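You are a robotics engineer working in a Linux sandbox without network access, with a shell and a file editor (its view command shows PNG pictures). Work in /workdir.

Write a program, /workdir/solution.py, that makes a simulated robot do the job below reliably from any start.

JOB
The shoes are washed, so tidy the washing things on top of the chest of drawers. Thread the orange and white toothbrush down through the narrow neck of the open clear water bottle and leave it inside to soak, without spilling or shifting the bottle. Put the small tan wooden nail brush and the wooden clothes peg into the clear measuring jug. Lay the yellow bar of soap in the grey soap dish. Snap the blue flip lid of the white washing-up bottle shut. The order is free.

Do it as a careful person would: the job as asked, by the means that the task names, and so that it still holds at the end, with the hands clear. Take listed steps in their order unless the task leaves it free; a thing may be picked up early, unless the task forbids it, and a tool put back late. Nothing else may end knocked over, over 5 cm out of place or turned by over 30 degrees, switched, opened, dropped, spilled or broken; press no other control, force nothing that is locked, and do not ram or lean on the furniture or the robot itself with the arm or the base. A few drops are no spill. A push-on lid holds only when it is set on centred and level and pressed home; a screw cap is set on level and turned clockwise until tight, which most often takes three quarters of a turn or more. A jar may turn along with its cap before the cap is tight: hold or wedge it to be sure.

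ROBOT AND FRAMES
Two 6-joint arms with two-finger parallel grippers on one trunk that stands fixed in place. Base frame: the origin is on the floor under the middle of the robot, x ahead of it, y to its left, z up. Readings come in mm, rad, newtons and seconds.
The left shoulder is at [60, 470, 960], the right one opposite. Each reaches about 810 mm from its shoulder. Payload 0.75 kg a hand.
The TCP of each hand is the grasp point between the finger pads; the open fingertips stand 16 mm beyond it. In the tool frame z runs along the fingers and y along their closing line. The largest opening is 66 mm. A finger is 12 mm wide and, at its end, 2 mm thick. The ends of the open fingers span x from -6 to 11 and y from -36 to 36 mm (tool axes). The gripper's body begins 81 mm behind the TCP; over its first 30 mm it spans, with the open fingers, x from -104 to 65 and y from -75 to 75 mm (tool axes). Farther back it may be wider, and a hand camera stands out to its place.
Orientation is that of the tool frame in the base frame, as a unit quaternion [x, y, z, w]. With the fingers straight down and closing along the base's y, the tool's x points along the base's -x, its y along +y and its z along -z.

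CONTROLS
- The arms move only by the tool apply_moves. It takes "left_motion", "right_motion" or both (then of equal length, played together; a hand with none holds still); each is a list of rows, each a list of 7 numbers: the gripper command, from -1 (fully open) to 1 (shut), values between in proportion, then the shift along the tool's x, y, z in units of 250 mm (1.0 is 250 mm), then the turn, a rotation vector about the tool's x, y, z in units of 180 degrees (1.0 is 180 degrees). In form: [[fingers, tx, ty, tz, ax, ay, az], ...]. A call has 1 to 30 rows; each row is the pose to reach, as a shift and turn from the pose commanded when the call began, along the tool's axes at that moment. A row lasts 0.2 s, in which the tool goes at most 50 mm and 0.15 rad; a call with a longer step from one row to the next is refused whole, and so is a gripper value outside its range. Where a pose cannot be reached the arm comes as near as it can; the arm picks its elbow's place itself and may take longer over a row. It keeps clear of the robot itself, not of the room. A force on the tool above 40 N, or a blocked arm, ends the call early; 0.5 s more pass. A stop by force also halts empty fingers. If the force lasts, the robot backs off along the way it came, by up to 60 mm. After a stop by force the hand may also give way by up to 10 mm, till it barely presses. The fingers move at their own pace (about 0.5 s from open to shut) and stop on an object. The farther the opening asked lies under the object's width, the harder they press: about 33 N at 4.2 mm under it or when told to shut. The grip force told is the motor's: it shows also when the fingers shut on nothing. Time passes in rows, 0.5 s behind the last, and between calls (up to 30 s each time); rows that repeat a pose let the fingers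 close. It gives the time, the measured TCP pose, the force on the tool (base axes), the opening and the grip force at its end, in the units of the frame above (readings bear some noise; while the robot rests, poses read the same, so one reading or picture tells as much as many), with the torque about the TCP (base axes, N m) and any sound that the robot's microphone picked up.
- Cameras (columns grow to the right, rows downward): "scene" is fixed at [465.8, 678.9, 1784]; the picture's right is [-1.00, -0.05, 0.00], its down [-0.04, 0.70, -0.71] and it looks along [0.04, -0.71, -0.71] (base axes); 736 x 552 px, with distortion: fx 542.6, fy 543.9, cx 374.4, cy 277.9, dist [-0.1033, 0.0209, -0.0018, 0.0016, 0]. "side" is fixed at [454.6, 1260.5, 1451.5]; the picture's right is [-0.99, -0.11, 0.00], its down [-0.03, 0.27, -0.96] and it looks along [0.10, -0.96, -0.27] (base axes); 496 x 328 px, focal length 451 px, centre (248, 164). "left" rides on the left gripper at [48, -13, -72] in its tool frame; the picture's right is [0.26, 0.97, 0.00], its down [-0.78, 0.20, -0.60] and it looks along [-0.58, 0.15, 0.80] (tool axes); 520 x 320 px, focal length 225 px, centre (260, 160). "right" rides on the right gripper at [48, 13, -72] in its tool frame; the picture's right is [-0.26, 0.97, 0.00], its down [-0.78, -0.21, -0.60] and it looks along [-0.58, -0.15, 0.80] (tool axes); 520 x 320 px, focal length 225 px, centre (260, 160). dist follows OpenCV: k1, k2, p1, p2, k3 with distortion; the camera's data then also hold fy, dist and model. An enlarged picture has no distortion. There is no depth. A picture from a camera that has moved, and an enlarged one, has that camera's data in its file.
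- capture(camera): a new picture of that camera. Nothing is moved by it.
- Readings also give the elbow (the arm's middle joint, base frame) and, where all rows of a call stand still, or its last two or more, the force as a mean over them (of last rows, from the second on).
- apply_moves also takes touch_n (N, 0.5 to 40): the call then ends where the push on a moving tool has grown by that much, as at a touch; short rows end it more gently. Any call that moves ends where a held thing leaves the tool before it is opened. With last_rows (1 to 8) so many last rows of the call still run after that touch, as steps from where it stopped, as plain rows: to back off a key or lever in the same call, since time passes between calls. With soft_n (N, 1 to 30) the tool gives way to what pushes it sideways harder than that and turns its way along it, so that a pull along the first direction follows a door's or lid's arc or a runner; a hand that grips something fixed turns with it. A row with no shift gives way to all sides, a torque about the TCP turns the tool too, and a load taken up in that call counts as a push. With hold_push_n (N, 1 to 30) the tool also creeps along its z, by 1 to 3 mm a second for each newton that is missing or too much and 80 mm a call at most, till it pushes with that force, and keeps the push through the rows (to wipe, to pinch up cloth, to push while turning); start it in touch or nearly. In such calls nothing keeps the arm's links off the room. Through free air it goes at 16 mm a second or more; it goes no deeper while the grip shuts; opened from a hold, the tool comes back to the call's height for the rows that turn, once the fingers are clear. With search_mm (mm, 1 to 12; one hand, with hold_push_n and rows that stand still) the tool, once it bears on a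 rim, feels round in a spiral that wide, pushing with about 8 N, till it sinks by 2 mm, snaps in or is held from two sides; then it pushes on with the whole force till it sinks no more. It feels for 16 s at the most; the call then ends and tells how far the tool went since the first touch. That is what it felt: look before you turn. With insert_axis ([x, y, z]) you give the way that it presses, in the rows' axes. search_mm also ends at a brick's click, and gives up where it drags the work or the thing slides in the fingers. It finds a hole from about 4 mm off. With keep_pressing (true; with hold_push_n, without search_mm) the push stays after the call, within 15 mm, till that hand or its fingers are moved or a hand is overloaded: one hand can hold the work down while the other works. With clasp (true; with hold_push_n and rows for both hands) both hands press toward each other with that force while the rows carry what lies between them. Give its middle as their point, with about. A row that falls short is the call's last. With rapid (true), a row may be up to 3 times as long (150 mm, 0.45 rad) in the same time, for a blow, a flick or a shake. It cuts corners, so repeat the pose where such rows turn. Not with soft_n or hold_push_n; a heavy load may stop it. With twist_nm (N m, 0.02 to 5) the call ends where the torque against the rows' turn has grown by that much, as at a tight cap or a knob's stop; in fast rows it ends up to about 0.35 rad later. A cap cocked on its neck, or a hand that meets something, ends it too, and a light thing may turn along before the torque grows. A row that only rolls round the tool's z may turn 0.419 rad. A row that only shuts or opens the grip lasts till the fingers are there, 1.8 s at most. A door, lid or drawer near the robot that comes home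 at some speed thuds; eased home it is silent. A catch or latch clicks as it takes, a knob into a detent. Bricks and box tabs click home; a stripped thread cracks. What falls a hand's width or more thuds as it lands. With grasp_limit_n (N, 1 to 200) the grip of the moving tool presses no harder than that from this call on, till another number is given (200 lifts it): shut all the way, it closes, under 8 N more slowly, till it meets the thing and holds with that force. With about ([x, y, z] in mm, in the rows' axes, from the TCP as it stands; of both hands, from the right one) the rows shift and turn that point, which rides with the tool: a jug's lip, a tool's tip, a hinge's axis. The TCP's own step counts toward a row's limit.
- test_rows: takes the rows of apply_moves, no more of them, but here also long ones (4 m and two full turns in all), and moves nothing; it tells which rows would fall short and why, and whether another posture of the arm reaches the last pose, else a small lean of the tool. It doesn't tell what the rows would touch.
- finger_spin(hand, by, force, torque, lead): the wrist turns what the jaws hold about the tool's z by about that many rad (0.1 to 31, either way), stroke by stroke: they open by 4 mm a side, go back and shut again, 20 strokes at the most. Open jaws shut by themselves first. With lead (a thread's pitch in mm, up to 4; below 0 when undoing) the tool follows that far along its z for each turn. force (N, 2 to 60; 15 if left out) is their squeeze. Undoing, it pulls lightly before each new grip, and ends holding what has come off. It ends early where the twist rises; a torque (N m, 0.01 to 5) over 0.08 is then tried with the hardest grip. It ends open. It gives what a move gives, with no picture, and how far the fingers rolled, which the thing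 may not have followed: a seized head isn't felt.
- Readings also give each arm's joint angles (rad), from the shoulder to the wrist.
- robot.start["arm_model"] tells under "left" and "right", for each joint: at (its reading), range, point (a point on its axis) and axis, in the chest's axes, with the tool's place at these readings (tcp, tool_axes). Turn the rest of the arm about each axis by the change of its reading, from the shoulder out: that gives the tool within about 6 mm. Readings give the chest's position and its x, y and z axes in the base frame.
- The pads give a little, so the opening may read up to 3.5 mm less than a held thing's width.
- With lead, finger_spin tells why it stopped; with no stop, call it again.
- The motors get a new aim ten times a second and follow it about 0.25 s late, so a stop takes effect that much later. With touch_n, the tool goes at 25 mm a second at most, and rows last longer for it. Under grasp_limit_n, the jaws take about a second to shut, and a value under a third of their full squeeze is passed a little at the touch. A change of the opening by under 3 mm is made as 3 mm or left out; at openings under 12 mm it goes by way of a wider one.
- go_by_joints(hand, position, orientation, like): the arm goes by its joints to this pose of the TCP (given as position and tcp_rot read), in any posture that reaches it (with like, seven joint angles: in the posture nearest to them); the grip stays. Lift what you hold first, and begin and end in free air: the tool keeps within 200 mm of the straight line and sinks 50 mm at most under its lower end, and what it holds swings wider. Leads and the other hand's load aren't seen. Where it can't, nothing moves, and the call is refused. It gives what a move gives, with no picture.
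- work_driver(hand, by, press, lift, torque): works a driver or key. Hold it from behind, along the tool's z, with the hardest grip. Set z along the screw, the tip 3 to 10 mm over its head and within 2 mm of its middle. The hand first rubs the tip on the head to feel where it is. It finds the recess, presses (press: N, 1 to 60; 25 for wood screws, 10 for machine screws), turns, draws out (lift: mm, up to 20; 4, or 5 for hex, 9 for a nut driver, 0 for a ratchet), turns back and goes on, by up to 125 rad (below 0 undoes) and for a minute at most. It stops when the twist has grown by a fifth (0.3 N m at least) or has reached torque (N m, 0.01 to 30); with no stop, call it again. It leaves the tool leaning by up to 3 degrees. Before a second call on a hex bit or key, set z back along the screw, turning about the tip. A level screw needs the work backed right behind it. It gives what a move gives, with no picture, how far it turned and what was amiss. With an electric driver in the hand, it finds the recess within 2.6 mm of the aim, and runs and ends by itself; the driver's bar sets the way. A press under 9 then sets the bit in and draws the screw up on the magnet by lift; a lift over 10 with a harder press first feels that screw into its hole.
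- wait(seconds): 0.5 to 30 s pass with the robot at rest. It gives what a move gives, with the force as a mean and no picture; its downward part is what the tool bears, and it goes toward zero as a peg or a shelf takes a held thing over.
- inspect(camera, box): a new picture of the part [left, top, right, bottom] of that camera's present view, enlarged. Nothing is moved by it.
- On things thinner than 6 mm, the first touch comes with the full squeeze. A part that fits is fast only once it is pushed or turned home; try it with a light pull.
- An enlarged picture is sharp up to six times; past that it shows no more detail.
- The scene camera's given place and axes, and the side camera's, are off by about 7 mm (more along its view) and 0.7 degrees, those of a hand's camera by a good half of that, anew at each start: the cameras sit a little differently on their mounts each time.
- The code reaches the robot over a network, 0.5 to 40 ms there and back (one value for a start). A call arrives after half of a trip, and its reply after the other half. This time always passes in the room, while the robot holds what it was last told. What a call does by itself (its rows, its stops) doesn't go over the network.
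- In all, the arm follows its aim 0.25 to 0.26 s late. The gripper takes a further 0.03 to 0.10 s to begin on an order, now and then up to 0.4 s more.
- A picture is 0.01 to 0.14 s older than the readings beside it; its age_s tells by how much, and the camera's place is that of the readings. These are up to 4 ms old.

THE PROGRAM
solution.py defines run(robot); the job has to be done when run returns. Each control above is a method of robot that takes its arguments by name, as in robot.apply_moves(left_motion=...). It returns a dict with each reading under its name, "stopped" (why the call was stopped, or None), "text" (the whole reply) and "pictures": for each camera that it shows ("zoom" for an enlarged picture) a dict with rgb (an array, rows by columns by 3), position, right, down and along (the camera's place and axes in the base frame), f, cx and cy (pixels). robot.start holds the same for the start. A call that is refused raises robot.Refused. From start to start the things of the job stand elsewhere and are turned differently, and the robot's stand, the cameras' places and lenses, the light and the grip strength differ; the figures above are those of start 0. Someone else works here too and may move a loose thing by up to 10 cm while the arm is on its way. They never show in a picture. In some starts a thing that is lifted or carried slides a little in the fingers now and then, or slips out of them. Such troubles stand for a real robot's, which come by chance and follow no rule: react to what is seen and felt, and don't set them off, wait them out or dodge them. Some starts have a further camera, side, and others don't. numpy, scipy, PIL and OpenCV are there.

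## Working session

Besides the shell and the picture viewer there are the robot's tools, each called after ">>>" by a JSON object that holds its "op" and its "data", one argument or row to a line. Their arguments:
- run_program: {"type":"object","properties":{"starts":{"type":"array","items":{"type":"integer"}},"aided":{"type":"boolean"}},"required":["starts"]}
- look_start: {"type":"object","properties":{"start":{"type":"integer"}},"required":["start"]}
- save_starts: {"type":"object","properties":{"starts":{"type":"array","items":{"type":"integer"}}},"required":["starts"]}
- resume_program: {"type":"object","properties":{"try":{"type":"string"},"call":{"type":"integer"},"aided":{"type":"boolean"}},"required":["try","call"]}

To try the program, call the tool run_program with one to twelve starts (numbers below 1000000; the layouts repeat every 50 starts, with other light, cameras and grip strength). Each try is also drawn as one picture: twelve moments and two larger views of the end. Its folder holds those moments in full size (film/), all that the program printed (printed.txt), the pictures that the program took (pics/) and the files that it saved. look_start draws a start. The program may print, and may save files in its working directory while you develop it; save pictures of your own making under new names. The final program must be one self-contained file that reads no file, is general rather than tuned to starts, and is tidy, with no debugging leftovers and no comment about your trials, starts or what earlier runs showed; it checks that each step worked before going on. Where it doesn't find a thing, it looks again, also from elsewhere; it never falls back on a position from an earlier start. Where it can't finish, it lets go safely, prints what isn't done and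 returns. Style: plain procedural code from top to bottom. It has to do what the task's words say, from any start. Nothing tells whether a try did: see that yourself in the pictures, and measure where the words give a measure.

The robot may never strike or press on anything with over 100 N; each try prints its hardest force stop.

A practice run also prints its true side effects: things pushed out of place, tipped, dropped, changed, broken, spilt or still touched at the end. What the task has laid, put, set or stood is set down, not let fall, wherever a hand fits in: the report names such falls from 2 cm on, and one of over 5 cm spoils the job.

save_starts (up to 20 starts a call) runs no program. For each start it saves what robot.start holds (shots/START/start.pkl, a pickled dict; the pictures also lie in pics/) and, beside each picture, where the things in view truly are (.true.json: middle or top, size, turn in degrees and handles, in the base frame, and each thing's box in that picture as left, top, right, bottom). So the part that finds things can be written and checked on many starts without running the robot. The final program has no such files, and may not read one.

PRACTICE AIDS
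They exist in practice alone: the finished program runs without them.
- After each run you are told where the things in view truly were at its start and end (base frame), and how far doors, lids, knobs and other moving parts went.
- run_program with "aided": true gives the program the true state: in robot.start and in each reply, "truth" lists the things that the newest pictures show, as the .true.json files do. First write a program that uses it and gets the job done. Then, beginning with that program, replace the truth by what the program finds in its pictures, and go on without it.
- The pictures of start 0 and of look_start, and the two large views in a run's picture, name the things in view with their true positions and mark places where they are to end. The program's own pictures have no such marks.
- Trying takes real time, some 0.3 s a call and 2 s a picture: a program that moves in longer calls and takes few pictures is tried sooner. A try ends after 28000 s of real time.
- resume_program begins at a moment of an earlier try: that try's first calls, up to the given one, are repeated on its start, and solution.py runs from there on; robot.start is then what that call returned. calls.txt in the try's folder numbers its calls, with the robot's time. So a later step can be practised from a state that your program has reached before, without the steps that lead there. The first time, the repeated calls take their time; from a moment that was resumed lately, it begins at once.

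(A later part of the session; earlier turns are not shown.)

```bash
cd /workdir; cat src/40_cam.py src/45_cal.py src/50_see.py
```

```text
# ---------------------------------------------------------------- cameras

def mount(camera, picture):
    """The given pose of a camera: in its hand, or in the room."""
    axes = np.array([picture["right"], picture["down"], picture["along"]]).T
    pose = frame(picture["position"], Rotation.from_matrix(axes).as_matrix())
    return np.linalg.inv(read_pose(camera)) @ pose if camera in HANDS else pose


def make_view(camera, picture):
    """A picture together with its lens and its camera's calibrated pose."""
    f = picture["f"]
    view = {"camera": camera, "rgb": np.ascontiguousarray(picture["rgb"]),
            "K": np.array([[f, 0, picture["cx"] - 0.5], [0, f, picture["cy"] - 0.5], [0, 0, 1]])}
    if camera in HANDS:
        view["q"] = motor_angles(camera)
    return placed(view)


def camera_pose(view, errors=None):
    """Where the camera truly stood when it took a view."""
    camera = view["camera"]
    error = (errors or state["errors"])[camera]
    pose = state["mounts"][camera] @ frame(error[-6:-3], rotation(error[-3:]))
    return links(camera, view["q"] + error[:6], errors)[2] @ pose if camera in HANDS else pose


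def placed(view):
    view["pose"] = camera_pose(view)
    return view


def project(view, points):
    local = (np.asarray(points, float) - view["pose"][:3, 3]) @ view["pose"][:3, :3]
    return (local / np.maximum(local[..., 2:], 1e-3))[..., :2] * view["K"][0, 0] + view["K"][:2, 2]


def rays(view, pixels):
    flat = (np.asarray(pixels, float) - view["K"][:2, 2]) / view["K"][0, 0]
    return unit(np.concatenate([flat, np.ones_like(flat[..., :1])], -1) @ view["pose"][:3, :3].T)


def at_height(view, pixels, z):
    """Where the pixels' rays meet a level plane."""
    ray = rays(view, pixels)
    origin = view["pose"][:3, 3]
    return origin + ray * (z - origin[2]) / np.minimum(ray[..., 2:], -1e-3)


def snap(hand):
    """A whole picture from a hand's camera."""
    return make_view(hand, state["robot"].capture(camera=hand)["pictures"][hand])


def lens(camera):
    """A camera's whole view as it stands now, without a new picture."""
    return make_view(camera, state["robot"].start["pictures"][camera])


def pixel_box(camera, points):
    """The corners of the part of a camera's raw picture that holds the points."""
    view = lens(camera)
    size = np.array(view["rgb"].shape[1::-1])
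    flat = (np.clip(project(view, points), -0.2 * size, 1.2 * size) - view["K"][:2, 2]) / view["K"][0, 0]
    k1, k2 = state["robot"].start["pictures"][camera].get("dist", (0, 0))[:2]
    r2 = (flat ** 2).sum(1, keepdims=True)
    pixels = np.clip(flat * (1 + k1 * r2 + k2 * r2 ** 2) * view["K"][0, 0] + view["K"][:2, 2], 0, size)
    half = np.maximum(np.ptp(pixels, axis=0), size / 6) / 2
    middle = np.clip((pixels.min(0) + pixels.max(0)) / 2, half, size - half)
    return middle - half, middle + half


def enlarge(camera, low, high):
    box = [int(round(value)) for value in (*low, *high)]
    return make_view(camera, state["robot"].inspect(camera=camera, box=box)["pictures"]["zoom"])


def zoom(camera, centre, radius):
    """An enlarged picture of the surroundings of a point."""
    return enlarge(camera, *pixel_box(camera, centre + circle(radius, 0, 8) @ lens(camera)["pose"][:3, :3].T))


def scene_tiles():
    """Enlarged, overlapping pictures that cover the whole top of the chest."""
    low, high = pixel_box("scene", np.vstack([grid([300, 790], [-510, 410], [TOP]), grid([480, 720], [-420, 150], [TOP + 230])]))
    counts = np.ceil((high - low) / [250, 188]).astype(int)
    size = (high - low + 24 * (counts - 1)) / counts
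    corners = low + grid(range(counts[0]), range(counts[1])) * (size - 24)
    return [enlarge("scene", corner, corner + size) for corner in corners]


def in_picture(view, pixels, margin=0):
    return ((pixels >= margin) & (pixels <= np.array(view["rgb"].shape[1::-1]) - 1 - margin)).all(-1)


def log_colours(rgb):
    logs = np.log(rgb.astype(np.float32) + 2)
    return np.stack([logs[..., :2].mean(-1), logs[..., 0] - logs[..., 1], logs[..., 1] - logs[..., 2]], -1)


def learn_wood(views):
    """Take the commonest colour on the middle of the chest as that of its wood, for one camera."""
    samples = []
    for view in views:
        pixels = project(view, grid(range(380, 700, 12), range(-300, 220, 12), [TOP]))
        fingerless = (pixels[:, 1] < 85) | (np.abs(pixels[:, 0] - 260) < 60) | (view["camera"] not in HANDS)
        x, y = pixels[in_picture(view, pixels) & fingerless].astype(int).T
        samples.append(log_colours(cv2.blur(view["rgb"], (5, 5))[y, x]))
    samples = np.vstack(samples)
    alike = (np.abs(samples[::5, None] - samples) < [0.4, 0.04, 0.04]).all(2)
    state["wood"][views[0]["camera"]] = np.median(samples[alike[alike.sum(1).argmax()]], axis=0)


def tones(view):
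    """Log brightness, redness and yellowness of each pixel, measured against the chest's wood."""
    if "tones" not in view:
        view["tones"] = log_colours(cv2.GaussianBlur(np.float32(view["rgb"]), (0, 0), 0.8)) - state["wood"][view["camera"]]
        wooden = (np.abs(view["tones"]) < [0.6, 0.05, 0.05]).all(2)
        if wooden.mean() > 0.03:
            view["tones"][..., 0] -= np.percentile(view["tones"][wooden, 0], 60)
    return view["tones"]


def bare_wood(view):
    light, red, yellow = cv2.split(cv2.GaussianBlur(tones(view), (0, 0), 0.9))
    mask = (np.abs(red) < 0.075) & (np.abs(yellow) < 0.11) & (light < 0.4) & (light > -0.6)
    return cv2.morphologyEx(mask.astype(np.uint8), cv2.MORPH_CLOSE, np.ones((3, 3)))


# ---------------------------------------------------------------- calibration on the wood grain

TOP_SIZE = np.array([410, 695])
MAP_SHAPE, CELL = (400, 680), 20
PLAY = 0.2
GRAIN_BANDS = {"coarse": (2.5, 9), "fine": (1.3, 5)}
# Expected errors: for an arm, six joint offsets and its base's shift and tilt; then each camera's shift and turn.
ERROR_SIZES = {"scene": np.r_[6, 6, 9, np.radians([0.6] * 3)],
               "right": np.r_[np.radians([0.6, 0.5, 0.5, 2.2, 2, 2.2]), 7, 2.5, 2, np.radians([0.25] * 2),
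                              2, 2, 6, np.radians([0.35] * 3)]}
ERROR_SIZES["left"] = ERROR_SIZES["right"]
# Place, heading, lean and roll of the right tool for the calibration pictures; the left is mirrored.
CALIBRATION_POSES = [
    ((300, -370, 1150), 90, 60, 50), ((410, -350, 1200), -50, 20, -130), ((250, -380, 1090), -10, 60, 180),
    ((270, -20, 1010), 30, 55, 170), ((310, -40, 1010), -10, 30, -10), ((440, -390, 1210), 80, 60, -130),
]


def from_above(view, image, pose, corner, shape, scale=1):
    """A view's image laid onto a part of the chest's top; rows run along x and columns along y."""
    plane = np.c_[[0, scale, 0], [scale, 0, 0], np.r_[corner, TOP] - pose[:3, 3]]
    H = view["K"] @ pose[:3, :3].T @ plane
    rows, columns = -(-np.array(shape) // scale)
    flat = cv2.warpPerspective(image, H, (int(columns), int(rows)), flags=cv2.INTER_LINEAR | cv2.WARP_INVERSE_MAP)
    flat[H[2, 0] * np.arange(columns) + H[2, 1] * np.arange(rows)[:, None] + H[2, 2] < 10] = 0
    return flat


def grain(view):
    """The log brightness of the bare wood in a view, stacked with its mask."""
    height, width = view["rgb"].shape[:2]
    steep = rays(view, np.dstack(np.meshgrid(range(width), range(height))))[..., 2] < -0.35
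    mask = cv2.erode(bare_wood(view), np.ones((5, 5))) * steep
    return np.dstack([np.log(view["rgb"] @ [0.4, 0.4, 0.2] + 2) * mask, mask]).astype(np.float32)


def band_pass(stack, small, large):
    near, far = cv2.GaussianBlur(stack, (0, 0), small), cv2.GaussianBlur(stack, (0, 0), large)
    mask = near[..., 1] > 0.85
    detail = near[..., 0] / np.maximum(near[..., 1], 1e-3) - far[..., 0] / np.maximum(far[..., 1], 1e-3)
    return np.clip(detail, -0.08, 0.08) * mask, mask


def find_top(tiles):
    """The corners of the chest's top, from the two edges that face away from the scene camera."""
    corner = np.array([260, -600])
    wooden = np.max([from_above(tile, bare_wood(tile), tile["pose"], corner, (580, 1100)) for tile in tiles], axis=0)
    back = np.nonzero(wooden.mean(1) > 0.1)[0][-1]
    across = np.nonzero(wooden[max(back - 380, 0):back].mean(0) > 0.25)[0][[0, -1]] + corner[1]
    left = across[1] if tiles[0]["pose"][1, 3] < across.mean() else across[0] + TOP_SIZE[1]
    far = np.array([back + corner[0], left], float)
    return np.array([far - TOP_SIZE, far])


def map_grain(tiles):
    """The grain of the whole top as the uncalibrated scene camera sees it."""
    corner = state["grain"]["corner"] = find_top(tiles)[0] + 7
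    flats = [from_above(tile, cv2.GaussianBlur(grain(tile), (0, 0), 0.6), state["mounts"]["scene"], corner, MAP_SHAPE)
             for tile in tiles]
    for name, band in GRAIN_BANDS.items():
        total, count = np.sum([band_pass(flat, *band) for flat in flats], axis=0)
        state["grain"][name] = (total / np.maximum(count, 1)).astype(np.float32), count > 0


def grain_score(view, stack, spectrum, pose):
    """How well a view fits the mapped grain when slid along the top, and the pose so slid."""
    detail, _ = band_pass(from_above(view, stack, pose, state["grain"]["corner"], MAP_SHAPE, 3), 0.8, 3)
    match = np.fft.irfft2(spectrum * np.conj(np.fft.rfft2(detail, (150, 240))))
    match = np.roll(match, (13, 13), (0, 1))[:27, :27] / np.sqrt((detail ** 2).sum() + 1e-3)
    row, column = np.unravel_index(match.argmax(), match.shape)
    return match.max(), shifted(pose, [3 * row - 39, 3 * column - 39, 0])


def lock_on_grain(view, steps):
    """Search turns of a hand, first in steps of three degrees, for the best fit to the mapped grain."""
    spectrum = np.fft.rfft2(state["grain"]["coarse"][0][::3, ::3], (150, 240))
    stack = cv2.GaussianBlur(grain(view), (0, 0), 1.0)
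    wide = grid([0], *[range(-steps, steps + 1)] * 3)
    near = grid(*[(-1, 0, 1)] * 4)
    pose = view["pose"]
    for changes in (wide[np.linalg.norm(wide, axis=1) < steps + 0.5] * 10, near * 6, near * 3):
        pose = max((grain_score(view, stack, spectrum, nudged(pose, np.r_[0, 0, change])) for change in changes),
                   key=lambda found: found[0])[1]
    return pose


def on_top(pose, local_rays):
    ray = local_rays @ pose[:3, :3].T
    return pose[:2, 3] + ray[:, :2] * (TOP - pose[2, 3]) / ray[:, 2:]


def nudged(pose, change):
    """A pose shifted by change[:3] and turned by change[3:], given in mm at 200 mm."""
    return frame(pose[:3, 3] + change[:3], rotation(change[3:] / 200) @ pose[:3, :3])


def cell_means(image):
    return cv2.resize(image.astype(np.float32), None, fx=1 / CELL, fy=1 / CELL, interpolation=cv2.INTER_AREA)


def match_grain(view, pose):
    """Pair patches of grain in a hand's view with the map, starting from a rough camera pose."""
    stack, corner = grain(view), state["grain"]["corner"]
    for name in ["coarse"] * 7 + ["fine"] * 7:
        reference, known = state["grain"][name]
        detail, mask = band_pass(from_above(view, stack, pose, corner, MAP_SHAPE), *GRAIN_BANDS[name])
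        mask = cv2.erode((mask & known).astype(np.float32), np.ones((3, 3)))
        cover = cell_means(mask)
        used = cover > 0.4
        if used.sum() < 25:
            return None
        own, mapped = cell_means(detail ** 2 * mask) + 1e-7, cell_means(reference ** 2 * mask) + 1e-7
        likeness = (cell_means(detail * reference * mask) / np.sqrt(own * mapped))[used]
        gain = cv2.resize(np.sqrt(mapped / own), MAP_SHAPE[::-1], interpolation=cv2.INTER_NEAREST)
        error = (detail * gain - reference) * mask
        slopes = np.gradient(reference)
        normal = np.stack([cell_means(a * b * mask)[used] for a in slopes for b in slopes], 1).reshape(-1, 2, 2)
        normal = normal + 1e-9 * np.eye(2)
        pull = np.stack([cell_means(slope * error)[used] for slope in slopes], 1)
        noise = (cell_means(error ** 2)[used] / cover[used] + 2e-5) * 4 * np.pi * (GRAIN_BANDS[name][0] / CELL) ** 2
        noise /= np.clip(likeness / max(np.median(likeness), 0.1), 0.3, 1) ** 2
        weights = np.linalg.cholesky(normal / noise[:, None, None]).transpose(0, 2, 1)
        here = corner + np.argwhere(used) * CELL + (CELL - 1) / 2
        there = here + 1.3 * np.linalg.solve(normal, pull[..., None])[..., 0]
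        own_rays = (np.c_[here, np.full(len(here), TOP)] - pose[:3, 3]) @ pose[:3, :3]
        misses = np.array([(weights @ (on_top(nudged(pose, change), own_rays) - there)[..., None]).ravel()
                           for change in np.vstack([np.zeros(6), np.eye(6) * 1e-3])])
        J = (misses[1:] - misses[0]).T * 1e3
        pose = nudged(pose, -np.linalg.solve(J.T @ J + 0.02 * np.eye(6), J.T @ misses[0]))
    if np.median(likeness) < 0.35:
        return None
    scene = state["mounts"]["scene"]
    return {"camera": view["camera"], "q": view["q"], "rays": own_rays,
            "scene_rays": (np.c_[there, np.full(len(there), TOP)] - scene[:3, 3]) @ scene[:3, :3],
            "weights": weights, "J": J, "play": np.linalg.solve(J.T @ J + np.eye(6) / PLAY ** 2, J.T)}


def split_errors(scaled):
    ends = np.cumsum([len(sizes) for sizes in ERROR_SIZES.values()])
    return {camera: part * ERROR_SIZES[camera] for camera, part in zip(ERROR_SIZES, np.split(scaled, ends))}


def calibration_misses(scaled):
    """How badly the paired patches disagree, given the errors; each view may have a little play."""
    errors = split_errors(scaled)
    scene = camera_pose({"camera": "scene"}, errors)
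    misses = [scaled]
    for match in state["matches"]:
        gap = on_top(camera_pose(match, errors), match["rays"]) - on_top(scene, match["scene_rays"])
        miss = (match["weights"] @ gap[..., None]).ravel()
        play = match["play"] @ miss
        match["misfit"] = np.linalg.norm(play)
        misses += [miss - match["J"] @ play, play / PLAY]
    return np.concatenate(misses)


def calibrate(view, steps=0):
    """Add a hand's view to the calibration of the joints and cameras, and drop views that don't fit."""
    match = match_grain(view, lock_on_grain(placed(view), steps))
    if match is None:
        return
    state["matches"].append(match)
    while True:
        guess = np.concatenate([state["errors"][camera] / sizes for camera, sizes in ERROR_SIZES.items()])
        state["errors"].update(split_errors(least_squares(calibration_misses, guess, method="lm", xtol=1e-3).x))
        worst = int(np.argmax([each["misfit"] for each in state["matches"]]))
        if state["matches"][worst]["misfit"] < 1.5 or len(state["matches"]) == 1:
            placed(view)
            return
        del state["matches"][worst]


def calibrate_arm(hand):
    """Show a hand's camera the chest from several sides; gives the views."""
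    mirror = -SIDE[hand]
    views = [snap(hand) for (x, y, z), heading, lean, roll in CALIBRATION_POSES
             if travel(hand, frame((x, mirror * y, z), leaning(mirror * heading, lean, mirror * roll)))]
    park(hand)
    learn_wood(views)
    for index, view in enumerate(views):
        calibrate(view, 3 if index < 2 else 2)
    return views


# ---------------------------------------------------------------- finding things

# Ranges of brightness, redness and yellowness against the wood, as lowest and highest values.
COLOURS = {
    "yellow": [((-0.2, -0.24, 0.24), (2, -0.05, 0.75)), ((0.3, -0.42, 0.07), (2, -0.18, 0.75))],
    "gold": [((-0.3, -0.22, 0.5), (2, 0.12, 4))],
    "tan": [((-0.4, -0.07, 0.08), (2, 0.14, 0.5)), ((0.3, -0.3, 0.06), (2, 0, 0.22))],
    "orange": [((-0.4, 0.14, 0.12), (2, 0.75, 1.2))],
    "veiled tan": [((-0.6, -0.25, 0.03), (2, -0.08, 0.5)), ((-0.6, -0.08, 0.08), (2, 0.14, 0.5))],
    "veiled orange": [((-0.4, 0.05, 0.05), (2, 0.75, 1.2))],
    "white": [((0.3, -0.33, -0.26), (2, -0.12, -0.03))],
    "grey": [((-0.45, -0.33, -0.26), (0.6, -0.19, -0.15))],
    "blue": [((-2, -3, -3), (0.6, -0.38, -0.4))],
    "hazy": [((-0.25, -0.235, -0.13), (0.42, -0.06, 0))],
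    "pale": [((-0.3, -1.5, -0.2), (2, -0.07, 0.02)), ((-1, -2, 0), (0.6, -0.3, 1))],
    "black": [((-5, -0.42, -0.3), (-0.4, -0.13, 0.1))],
}


def slab(corner, levels):
    """Points of a stack of rounded rectangles, each given by height, half length and half width."""
    rings = []
    for z, length, width in levels:
        radius = min(corner, width)
        arc = circle(radius, z) @ turn(2, 0.098)
        rings.append(arc + np.sign(arc) * [length - radius, width - radius, 0])
    return np.vstack(rings)


def drum(*levels):
    """Points of a round solid, from heights and radii."""
    return np.vstack([circle(radius, z) for z, radius in levels])


def rod(*stations):
    """Points of a rod along x, from x, height of the axis, half width and half height at its stations."""
    return np.vstack([np.roll(circle(1, 0, 16), 1, 1) * [0, width, height] + [x, 0, z] for x, z, width, height in stations])


def flip_lid(degrees):
    """Points of the washing-up bottle's lid when it is open by an angle."""
    return (drum((205, 20), (213, 20), (215, 18)) - HINGE) @ turn(1, np.radians(degrees)) + HINGE


HINGE = np.array([-20.0, 0.0, 207.0])
MOUTH = np.array([0.0, 0.0, 213.0])
DISH_FLOOR = 8.5
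BRISTLES = slab(2, [(7.2, 13, 4.6), (16.3, 13, 4.6)]) + [79, 0, 0]
# The convex, coloured parts of each thing in its own frame.
PARTS = {
    "soap": [("yellow", slab(22, [(15.5 + side * z, length, width) for side in (-1, 1) for z, length, width in [
        (4.3, 43.4, 27.8), (8.6, 42.5, 26), (12.3, 39.7, 21), (14.8, 35.4, 13), (15.6, 30.6, 4)]]))],
    "nail brush": [("tan", slab(12, [(14, 44, 14.5), (18, 47.5, 18), (30, 47.5, 18), (34, 44, 14.5)]))],
    "peg": [("tan", slab(1, [(0, 36, 6), (10, 36, 6)]))],
    "toothbrush": [("orange", rod((-71, 5.2, 6.8, 4.2), (-40, 5.4, 8, 5.4), (-0.8, 5.3, 5.3, 4.1))),
                   ("white", rod((0, 5.3, 5.2, 3.8), (54, 4.5, 3.4, 2.4))),
                   ("white", np.vstack([rod((64, 4.4, 5.8, 2.4), (89, 4.4, 6, 2.4), (95, 4.4, 2, 1.5)), BRISTLES]))],
    "dish": [("grey", slab(25, [(22, 61.7, 44.3), (23.5, 61.7, 44.3)]))],
    "jug": [("hazy", drum((0, 48), (4, 50))), ("pale", drum((0, 49), (145, 60)))],
    "water bottle": [("gold", drum((197.2, 15.1), (199, 15.4), (201.5, 14.7))), ("pale", drum((0, 27), (8, 32))),
                     ("pale", drum((8, 32), (140, 32)))],
    "washing-up bottle": [("blue", drum((191, 20.5), (205, 20.5))), ("blue", flip_lid(150)),
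                          ("pale", slab(20, [(0, 20, 37), (8, 23, 40), (165, 23, 40)]))],
    "cap": [("gold", drum((0, 16), (13, 15.5)))],
}


def coloured(view, colour):
    """The mask of a view's pixels that have a colour."""
    if colour not in view:
        masks = [cv2.inRange(tones(view), np.float32(low), np.float32(high)) for low, high in COLOURS[colour]]
        view[colour] = cv2.blur(np.float32(np.max(masks, axis=0) > 0), (3, 3))
    return view[colour]


def mark_bristles(view, place):
    """Add a mask to the view of what is pale blue and speckled like the toothbrush's bristles."""
    size = int(1.5 * view["K"][0, 0] / np.linalg.norm(place - view["pose"][:3, 3])) * 2 + 3
    disc = cv2.getStructuringElement(cv2.MORPH_ELLIPSE, (size, size))
    grey = cv2.GaussianBlur(np.float32(view["rgb"][..., 1]), (0, 0), size / 14)
    speckle = cv2.morphologyEx(grey, cv2.MORPH_CLOSE, disc) - cv2.morphologyEx(grey, cv2.MORPH_OPEN, disc)
    blueness = -tones(view)[..., 1:].sum(2)
    mask = (blueness + np.minimum(speckle, 14) / 280 > 0.445) & (blueness < 0.75) & (grey > 65)
    view["bristle"] = cv2.blur(cv2.morphologyEx(np.float32(mask), cv2.MORPH_CLOSE, disc), (3, 3))


def colour_map(views, colour, height):
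    """For each place at a height over the chest, in steps of 3 mm, the share of views that show the colour."""
    total = 0
    for view in views:
        stack = np.dstack([coloured(view, colour), 1 - coloured(view, "black")])
        total = total + from_above(view, stack, shifted(view["pose"], -height * UP), state["top"][0], TOP_SIZE, 3)
    return total[..., 0] / np.maximum(total[..., 1], 0.6 + 0.15 * sum(view["camera"] in HANDS for view in views))


def stencil(points):
    """Weights that reward colour within a part's footprint and, unless the part is tall, punish it just outside."""
    inside = np.zeros((81, 81), np.float32)
    cv2.fillConvexPoly(inside, cv2.convexHull(np.int32(16 * (points[:, 1::-1] / 3 + 40))), 1, shift=4)
    band = cv2.dilate(inside, np.ones((9, 9))) - cv2.dilate(inside, np.ones((3, 3)))
    return inside / inside.sum() - band / band.sum() * (np.ptp(points[:, 2]) < 50)


def search(name, parts, views):
    """The place and turn on the chest where the views best show a thing's colours, and the score."""
    yaws = np.radians(np.arange(0, 360, 5) if name in GRIPS or name == "dish" else [0])
    scores = 1
    for colour, points in parts:
        seen = colour_map(views, colour, points[:, 2].mean())
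        match = [cv2.filter2D(seen, -1, stencil(points @ turn(2, -yaw)), borderType=cv2.BORDER_CONSTANT) for yaw in yaws]
        scores = scores * np.maximum(match, 0.01) ** (1 / len(parts))
    places = grid(range(0, TOP_SIZE[0], 3), range(0, TOP_SIZE[1], 3), [0]) + [*state["top"][0], TOP]
    free = room_distance(places + 5 * UP, (name, "top", "dish")) > 0
    yaw, place = divmod((scores.reshape(len(yaws), -1) * free).argmax(), len(places))
    return frame(places[place], turn(2, yaws[yaw])), scores[yaw].flat[place]


def with_handle(jug, views):
    """The jug's pose turned to where its handle veils the wood."""
    poses = frame(jug[:3, 3], turn(2, np.radians(np.arange(0, 360, 5))))
    handle = spread(poses, grid([96], [-6, 0, 6], range(40, 131, 10)))
    score = sum((sample(coloured(view, "hazy") - 3 * np.float32(bare_wood(view)), project(view, handle))).mean(1)
                for view in views)
    return poses[score.argmax()]


def sample(image, pixels):
    pixels = np.float32(np.clip(pixels, -9, 9999))
    return cv2.remap(image, pixels[..., 0], pixels[..., 1], cv2.INTER_LINEAR)


def outline(view, pose, points, count=48):
    """Evenly spread points of a part that lie on its outline in a view, with the outward normals there."""
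    pixels = project(view, apply(pose, points))
    hull = cv2.convexHull(np.float32(pixels), returnPoints=False)[:, 0]
    hull = np.r_[hull, hull[0]]
    sides = np.diff(pixels[hull], axis=0) + 1e-9
    along = np.r_[0, np.cumsum(np.linalg.norm(sides, axis=1))]
    marks = (np.arange(count) + 0.5) * along[-1] / count
    spots = np.stack([np.interp(marks, along, column) for column in points[hull].T], 1)
    return spots, unit(sides[np.searchsorted(along, marks) - 1, ::-1] * [1, -1])


def edges(view, pose, colour, points, reach):
    """Where a part's colour ends within reach of its expected outline: points, normals, pixels, mm per pixel."""
    spots, normals = outline(view, pose, points)
    scale = max((apply(pose, points.mean(0)) - view["pose"][:3, 3]) @ view["pose"][:3, 2], 30) / view["K"][0, 0]
    steps = np.linspace(-1, 1, 25) * max(reach / scale, 3.5)
    expected = project(view, apply(pose, spots))
    probes = expected[:, None] + steps[:, None] * normals[:, None]
    inside = sample(coloured(view, colour), probes)
    ending = np.cumsum(inside - 0.5, axis=1).argmax(1)
    profile = inside[..., None] if colour == "bristle" else sample(np.float32(view["rgb"]), probes)
    change = (np.gradient(profile, axis=1) ** 2).sum(2) + 1e-6
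    change *= np.abs(steps - steps[ending, None]) < max(2.5, steps[14])
    found = expected + normals * (change @ steps / change.sum(1))[:, None]
    good = (ending > 1) & (ending < 22) & in_picture(view, probes).all(1)
    good &= sample(coloured(view, "black"), (found + 3 * normals)[None])[0] < 0.5
    return spots[good], normals[good], found[good], scale


def outline_misses(pose, pairs):
    """How far, in mm, the found edges lie from the outlines of the thing in a pose."""
    return np.concatenate([((project(view, apply(pose, spots)) - found) * normals).sum(1) * scale / (0.6 + 0.5 * scale)
                           for view, spots, normals, found, scale in pairs])


def fit(parts, views, pose, freedom=(20, 20, 0, 0, 0, 0.3), reaches=(9, 5, 3)):
    """Fit a pose to the outlines in the views; gives it and how many whole outlines bear it out.

    The freedom tells how far the pose may shift and turn, in its own axes.
    """
    start, change = pose, np.zeros(6)
    for reach in reaches:
        pairs = [(view, *edges(view, pose, colour, points, reach)) for view in views for colour, points in parts]
        for _ in range(5):
            trials = (change + np.vstack([np.eye(6) * 1e-4, np.zeros(6)])) * freedom
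            *slopes, misses = [outline_misses(start @ frame(trial[:3], rotation(trial[3:])), pairs) for trial in trials]
            J = (np.array(slopes) - misses).T * 1e4
            weights = 1 / (1 + (misses * 4 / reach) ** 2)
            change -= np.linalg.solve(J.T * weights @ J + np.eye(6), J.T * weights @ misses + change)
        pose = start @ frame((change * freedom)[:3], rotation((change * freedom)[3:]))
    return pose, (np.abs(misses) < 1.5).sum() / (48 * len(parts))
```

```bash
cd /workdir; cat src/60_plan.py src/70_look.py
```

```text
# ---------------------------------------------------------------- choosing grips

# Per thing: width, height of the grip, least height of the fingertips, places of the grip along it.
GRIPS = {
    "soap": (57, 15, 5, (0,)),
    "nail brush": (36, 24, 13, (-32, 0, 32)),
    "peg": (12, 5, 0, (-26, 26)),
    "toothbrush": (14, 5, 0, (-76, -62, -35, -8)),
}


def jaw_gap(name):
    return min(GRIPS[name][0] + 18, 66)


def body_points(name):
    _, length, width, _, height = SOLIDS[name][0]
    return box_points((-length, -width, 0), (length, width, height), 20)


def holds(name):
    """Tool frames, in the frame of a lying thing, that grip it across; and how awkward each is."""
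    width, height, tips, places = GRIPS[name]
    along, pitch, tilt, flip = grid(places, range(-50, 51, 10), (-14, -7, 0, 7, 14), (0, np.pi)).T
    R = turn(0, np.radians(tilt)) @ turn(1, np.pi - np.radians(pitch)) @ turn(2, flip)
    corner = 5 * np.abs(R[:, 2, 0]) + (width / 2 + 1) * np.abs(R[:, 2, 1])
    depth = np.minimum((height - tips - corner) / -R[:, 2, 2], 12)
    pinch = np.c_[np.full_like(depth, 2.5), 0 * depth, 16 - depth]
    frames = frame(np.c_[along, 0 * along, np.full_like(along, height)], R) @ frame(-pinch)
    possible = spread(frames, HAND_BODY)[..., 2].min(1) > 9
    return frames[possible], ((tilt / 3.5) ** 2 + (pitch / 25) ** 2)[possible]


def reach_cost(hand, poses):
    """How close to its limits the arm comes at each pose; infinite beyond them."""
    q = inverse(hand, poses)
    strain = 20 * np.maximum(0.2 - slack(q), 0) + 12 * np.maximum(0.6 - q[..., 4], 0)
    return np.where(slack(q) > 0.02, strain, np.inf)


def room_cost(hand, poses, skip, fingers):
    """How close to other things the arm comes at each pose; infinite where it would touch."""
    room = clearance(hand, inverse(hand, poses), skip, fingers)
    return np.where(room > 4, (np.maximum(30 - room, 0) / 6) ** 2, np.inf)


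def column_cost(hand, poses, heights, skip, fingers):
    """The cost of coming straight down to each pose through the given heights."""
    columns = np.array([shifted(poses, np.multiply.outer(height, UP)) for height in heights])
    cost = reach_cost(hand, columns).max(0)
    cost[np.abs(np.diff(inverse(hand, columns), axis=0)).max((0, 2), initial=0) > 1.2] = np.inf
    reached = np.isfinite(cost)
    if reached.any():
        cost[reached] += np.max([room_cost(hand, level[reached], skip, fingers) for level in columns], axis=0)
    return cost


def carry_cost(hand, name, hold, poses):
    """How far the joints turn in carrying a thing to each pose, from where it lies or is held."""
    start = inverse(hand, state["things"][name] @ hold) if name in state["things"] else joints(hand)
    return 2 * np.abs(inverse(hand, poses) - start).max(-1)


def lying_cost(hand, name, poses):
    return column_cost(hand, poses, (0, 45), (name, "top"), finger_points(jaw_gap(name)))


def in_dish(hand, name, hold):
    """The best tool pose for laying a held thing in the dish, and its cost."""
    yaw, pitch, tilt = grid((0, np.pi), (-0.14, 0, 0.14), (-0.12, 0, 0.12)).T
    lift = 32 * np.abs(pitch) + 12 * np.abs(tilt)
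    poses = state["things"]["dish"] @ frame((DISH_FLOOR + lift[:, None]) * UP, turn(2, yaw) @ turn(1, pitch) @ turn(0, tilt)) @ hold
    cost = column_cost(hand, poses, (0, 40), (name, "dish", "top"), finger_points(66))
    cost += 3 * lift + carry_cost(hand, name, hold, poses)
    return poses[cost.argmin()], cost.min()


def bearing(hand, name):
    x, y, _ = state["things"][name][:3, 3] - shoulder(hand)
    return np.degrees(np.arctan2(y, x))


def in_jug(hand, name, hold):
    """The tool pose that takes a held thing deepest into the jug without a touch, and its cost."""
    lean, roll, beyond = grid(range(0, 76, 5), (-25, 0, 25, 155, 180, 205), range(-30, 41, 7)).T
    poses = frame(np.c_[beyond, 0 * beyond, 0 * beyond], leaning(0, lean, roll))
    load = apply(np.linalg.inv(hold), body_points(name))
    fingers = np.vstack([load, finger_points(GRIPS[name][0] + 10)])
    points = spread(poses, np.vstack([fingers, HAND_BODY]))
    radius = np.hypot(points[..., 0], points[..., 1])
    lowest = np.interp(radius, (41, 51, 52, 78, 79, 107, 108), (5, 140, 152, 152, 144, 144, 15))
    poses[:, 2, 3] = (lowest - points[..., 2]).max(1)
    fall = poses[:, 2, 3] + points[:, :len(load), 2].min(1) + 1000 * (radius[:, :len(load)].max(1) > 51)
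    best = np.arange(0, len(fall), 11) + fall.reshape(-1, 11).argmin(1)
    headings = turn(2, np.radians(bearing(hand, "jug") + np.arange(-60, 61, 15)))
    poses = (frame(state["things"]["jug"][:3, 3], headings)[:, None] @ poses[best]).reshape(-1, 4, 4)
    fall = np.tile(fall[best], len(headings))
    heights = np.outer((0, 0.5, 1), 165 - fall)
    cost = np.where(fall < 130, (fall / 10) ** 2, np.inf) + carry_cost(hand, name, hold, poses)
    tried = np.argsort(cost + reach_cost(hand, shifted(poses, heights[..., None] * UP)).max(0))[:30]
    cost = cost[tried] + column_cost(hand, poses[tried], heights[:, tried], (name, "jug", "top"), fingers)
    return poses[tried[cost.argmin()]], cost.min()


def in_bottle(hand, name, hold):
    """The best tool pose for letting go of the toothbrush in the bottle's neck, and its cost."""
    upright = frame(state["things"]["water bottle"][:3, 3], turn(2, np.radians(np.arange(0, 360, 6))) @ turn(1, np.pi / 2))
    poses = upright @ frame((0, 0, -5)) @ hold
    poses[:, 2, 3] = TOP + 230
    cost = column_cost(hand, poses, range(0, 181, 30), (name, "water bottle"), finger_points(30))
    cost += carry_cost(hand, name, hold, poses) + ((hold[0, 3] + 80) / 4 if hold[0, 3] < -50 else np.inf)
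    return poses[cost.argmin()], cost.min()


def on_chest(hand, name, hold):
    """The best tool pose for laying a held thing on one of the free spots, and its cost."""
    spots, onward = state["spots"]
    cost = onward + lying_cost(hand, name, spots @ hold)
    return spots[cost.argmin()] @ hold, cost.min()


def choose_spots(name, ending):
    """Note free spots on the chest for a thing, each with the cost of delivering it from there."""
    x, y, yaw = grid(range(45, 400, 35), range(45, 680, 35), np.radians(range(0, 360, 15))).T
    spots = frame(np.c_[x, y, 0 * x] + [*state["top"][0], TOP], turn(2, yaw))
    points = spread(spots, body_points(name))
    room = np.minimum(inside_top(points), room_distance(points, (name, "top"))).min(1)
    spots, room = spots[room > 20], room[room > 20]
    frames, awkward = holds(name)
    onward = np.full(len(spots), 200.0)
    for hand in HANDS:
        costs = [cost + ending(hand, name, hold)[1] if cost < 4 else np.inf for hold, cost in zip(frames, awkward)]
        for index in np.argsort(costs)[:3]:
            if np.isfinite(costs[index]):
                onward = np.minimum(onward, costs[index] + lying_cost(hand, name, spots @ frames[index]))
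    onward += np.maximum(50 - room, 0) / 10
    best = np.argsort(onward)[:300]
    state["spots"] = spots[best], onward[best] - onward.min()
    return onward.min()


def best_hold(name, ending):
    """The hand and hold that best serve both taking a thing and delivering it, and their cost."""
    frames, awkward = holds(name)
    options = [(cost, hand, index) for hand in HANDS
               for index, cost in enumerate(awkward + lying_cost(hand, name, state["things"][name] @ frames))]
    best = np.inf, None, None
    for cost, hand, index in sorted(options):
        if cost < best[0]:
            total = cost + ending(hand, name, frames[index])[1]
            best = min(best, (total, hand, frames[index]), key=lambda option: option[0])
    return best


# ---------------------------------------------------------------- looking again

def watch(hand, targets, postures, eye=None):
    """Take a free hand to where it sees the targets, across another eye's view, clear of the other arm's postures."""
    centre = targets.mean(0)
    eye = state["mounts"]["scene"][:3, 3] if eye is None else eye
    heading, lean, roll, distance = grid(range(-150, 151, 15), (25, 38, 50, 62), range(0, 360, 45), (250, 320, 410, 520)).T
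    aim = leaning(heading, lean, roll)
    eyes = centre - aim[:, :, 2] * distance[:, None]
    poses = frame(eyes, aim @ turn(0, -0.3)) @ np.linalg.inv(state["mounts"][hand])
    q = inverse(hand, poses)
    cost = distance / 50 + reach_cost(hand, poses) / 2 + np.abs(q - joints(hand)).max(1) / 2
    cost += 6 * (unit(aim[:, :2, 2]) @ unit((centre - eye)[:2])) ** 2
    tried = np.argsort(cost)[:min(400, np.isfinite(cost).sum())]
    room = np.min([clearance(hand, q[tried])] + [arm_gap(hand, q[tried], posture) - 15 for posture in postures], axis=0)
    tried = tried[room > 35]
    for index in tried:
        lines = sight_lines(eyes[index], targets)[:, 5:]
        hidden = np.minimum(room_distance(lines), arm_distance(other(hand), joints(other(hand)), lines)).min(1) < 3
        cost[index] += 30 * hidden.mean()
    state["grip"][hand] = 66
    if not any(travel(hand, poses[index]) for index in tried[np.argsort(cost[tried])[:6]]):
        park(hand)


def look(centre, radius):
    """Enlarged pictures of a place from each camera that faces it."""
    return [zoom(camera, centre, radius) for camera in ERROR_SIZES if in_picture(lens(camera), project(lens(camera), centre))]


def sighting(name, views):
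    """The pose in which the views show a thing, where it was or elsewhere; None if they don't show it."""
    turns = name in GRIPS or name == "dish"
    before = state["things"].get(name)
    looks = [PARTS[name]]
    if name == "nail brush":
        looks += [[(colour, (points - 17 * UP) @ turn(0, roll) + 17 * UP) for colour, points in PARTS[name]]
                  for roll in (np.pi / 2, np.pi) if name in state["fallen"]]
    guesses = [(parts, search(name, parts, views)[0]) for parts in looks]
    if before is not None:
        guesses.append((PARTS[name], before))
    pose, support = max((fit(parts, views, guess, (20, 20, 0, 0, 0, 0.3 * turns)) for parts, guess in guesses),
                        key=lambda fitted: fitted[1])
    if len(views) > 1 or support < 0.38: D('sight', name, pose[:2, 3], '%.0f' % np.degrees(np.arctan2(pose[1, 0], pose[0, 0])), 'support %.2f' % support, len(views))  # DEV
    if support < 0.38:
        return None
    if before is None:
        return with_handle(pose, views) if name == "jug" else pose
    if not turns:
        return frame(pose[:3, 3], before[:3, :3])
    reversed_ = name != "toothbrush" and pose[:3, 0] @ before[:3, 0] < 0
    return pose @ frame(R=turn(2, np.pi * reversed_))


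def locate(name, views):
    """Note where the views show a thing; False if they don't."""
    pose = sighting(name, views)
    if pose is not None:
        state["things"][name] = pose
    return pose is not None


def review():
    """Look over the whole chest for things that have been moved."""
    views = [enlarge("scene", *pixel_box("scene", grid(*state["top"].T, (TOP, TOP + 130))))]
    for name, before in state["things"].items():
        pose = sighting(name, views)
        if pose is not None and np.linalg.norm((pose - before)[:2, 3]) > 18:
            print("The", name, "has been moved.")
            D(before[:2, 3], pose[:2, 3])  # DEV
            state["things"][name] = pose


def find(name):
    """Look for a thing all over the chest: with the scene camera, then with each hand's from several sides."""
    for hand in HANDS:
        park(hand)
    views = scene_tiles()
    for hand, share in (("right", 0.3), ("left", 0.7), ("right", 0.6), ("left", 0.4)):
        if locate(name, views):
            return True
        middle = np.r_[state["top"][0] + [0.5, share] * TOP_SIZE, TOP]
        watch(hand, middle + grid((-80, 80), (-120, 120), [100]), [joints(other(hand))], views[-1]["pose"][:3, 3])
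        views.append(snap(hand))
        park(hand)
    return locate(name, views)


def look_round(name, radius):
    return look(state["things"][name][:3, 3] + SOLIDS[name][-1][4] / 2 * UP, radius)


def relocate(name, watcher, postures):
    """Look closely at a thing, if need be also from a second side; False if it isn't there."""
    views = look_round(name, 175)
    if locate(name, views):
        return True
    watch(watcher, apply(state["things"][name], body_points(name)[::7]), postures, lens(watcher)["pose"][:3, 3])
    return locate(name, views + look_round(name, 175))


def displacement(name, before, after):
    """The farthest that any point of a thing lies from where it was."""
    return np.linalg.norm(apply(after, body_points(name)) - apply(before, body_points(name)), axis=1).max()


def carried(hand):
    """The pose of what a hand holds."""
    return tool_pose(hand) @ np.linalg.inv(state["hold"])


def note_hold(hand, name, pose):
    state["hold"] = np.linalg.inv(pose) @ tool_pose(hand)
    state["load"][hand] = apply(np.linalg.inv(state["hold"]), body_points(name))


def measure_hold(hand, name, views):
    """Note how a thing sits in the fingers now, in case it slid or swung; False if it isn't seen there."""
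    parts, rolls = PARTS[name], [0]
    if name in state["fallen"]:
        rolls = {"toothbrush": range(-180, 180, 20), "nail brush": range(-180, 180, 90)}.get(name, rolls)
    if name == "toothbrush":
        parts = [parts[0], ("bristle", BRISTLES)]
        for view in views:
            mark_bristles(view, apply(carried(hand), BRISTLES[0]))
    pinch = np.array([apply(state["hold"], (2.5, 0, 11))[0], 0, 5.3 if name == "toothbrush" else SOLIDS[name][0][4] / 2])
    parts = [(colour, points - pinch) for colour, points in parts]
    slide, sink, swing, roll = grid(range(-18, 19, 3), (-4, 0, 4), np.radians(range(-50, 51, 2)), np.radians(rolls)).T
    R = Rotation.from_rotvec(np.outer(swing, state["hold"][:3, 1])).as_matrix() @ turn(0, roll)
    poses = carried(hand) @ frame(pinch + np.c_[slide, 0 * slide, sink], R)
    score = -0.006 * (np.abs(slide) + np.abs(sink)) - 0.4 * np.abs(swing) - 0.02 * np.abs(roll)
    for view, (colour, points) in itertools.product(views, parts):
        inner = 0.85 * points[::1 + 2 * (len(points) // 60)] + 0.15 * points.mean(0)
        pixels = project(view, spread(poses, inner)).reshape(-1, 3 * len(inner), 2)
        score += sample(coloured(view, colour), pixels).reshape(len(poses), -1).mean(1)
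    pose, support = fit(parts, views, poses[score.argmax()], (3, 0.3, 1, 0.06, 0.02, 0.006), (6, 3.5, 2))
    D('hold', name, apply(np.linalg.inv(carried(hand)), pose[:3, 3]) - pinch, np.degrees(rotation_vector(carried(hand)[:3, :3].T @ pose[:3, :3])), 'support %.2f' % support, len(views), 'w', opening(hand))  # DEV
    if support > 0.25:
        note_hold(hand, name, pose @ frame(-pinch))
    return support > 0.25


def filling(name, colour, radius, heights):
    """The volume, in ml, within a clear vessel at which every unhindered view shows a colour."""
    points = grid(*[range(-radius, radius + 1, 3)] * 2, range(*heights, 3))
    points = apply(state["things"][name], points[np.hypot(points[:, 0], points[:, 1]) <= radius])[None]
    shown = clear = 0
    for view in look(points[0].mean(0), 90):
        shown += sample(coloured(view, colour), project(view, points))
        clear += sample(1 - coloured(view, "black"), project(view, points))
    D('filling', name, 0.027 * (shown > np.maximum(clear - 0.5, 0.8)).sum(), '%.1f' % np.mean(clear))  # DEV
    return 0.027 * np.sum(shown > np.maximum(clear - 0.5, 0.8))
```

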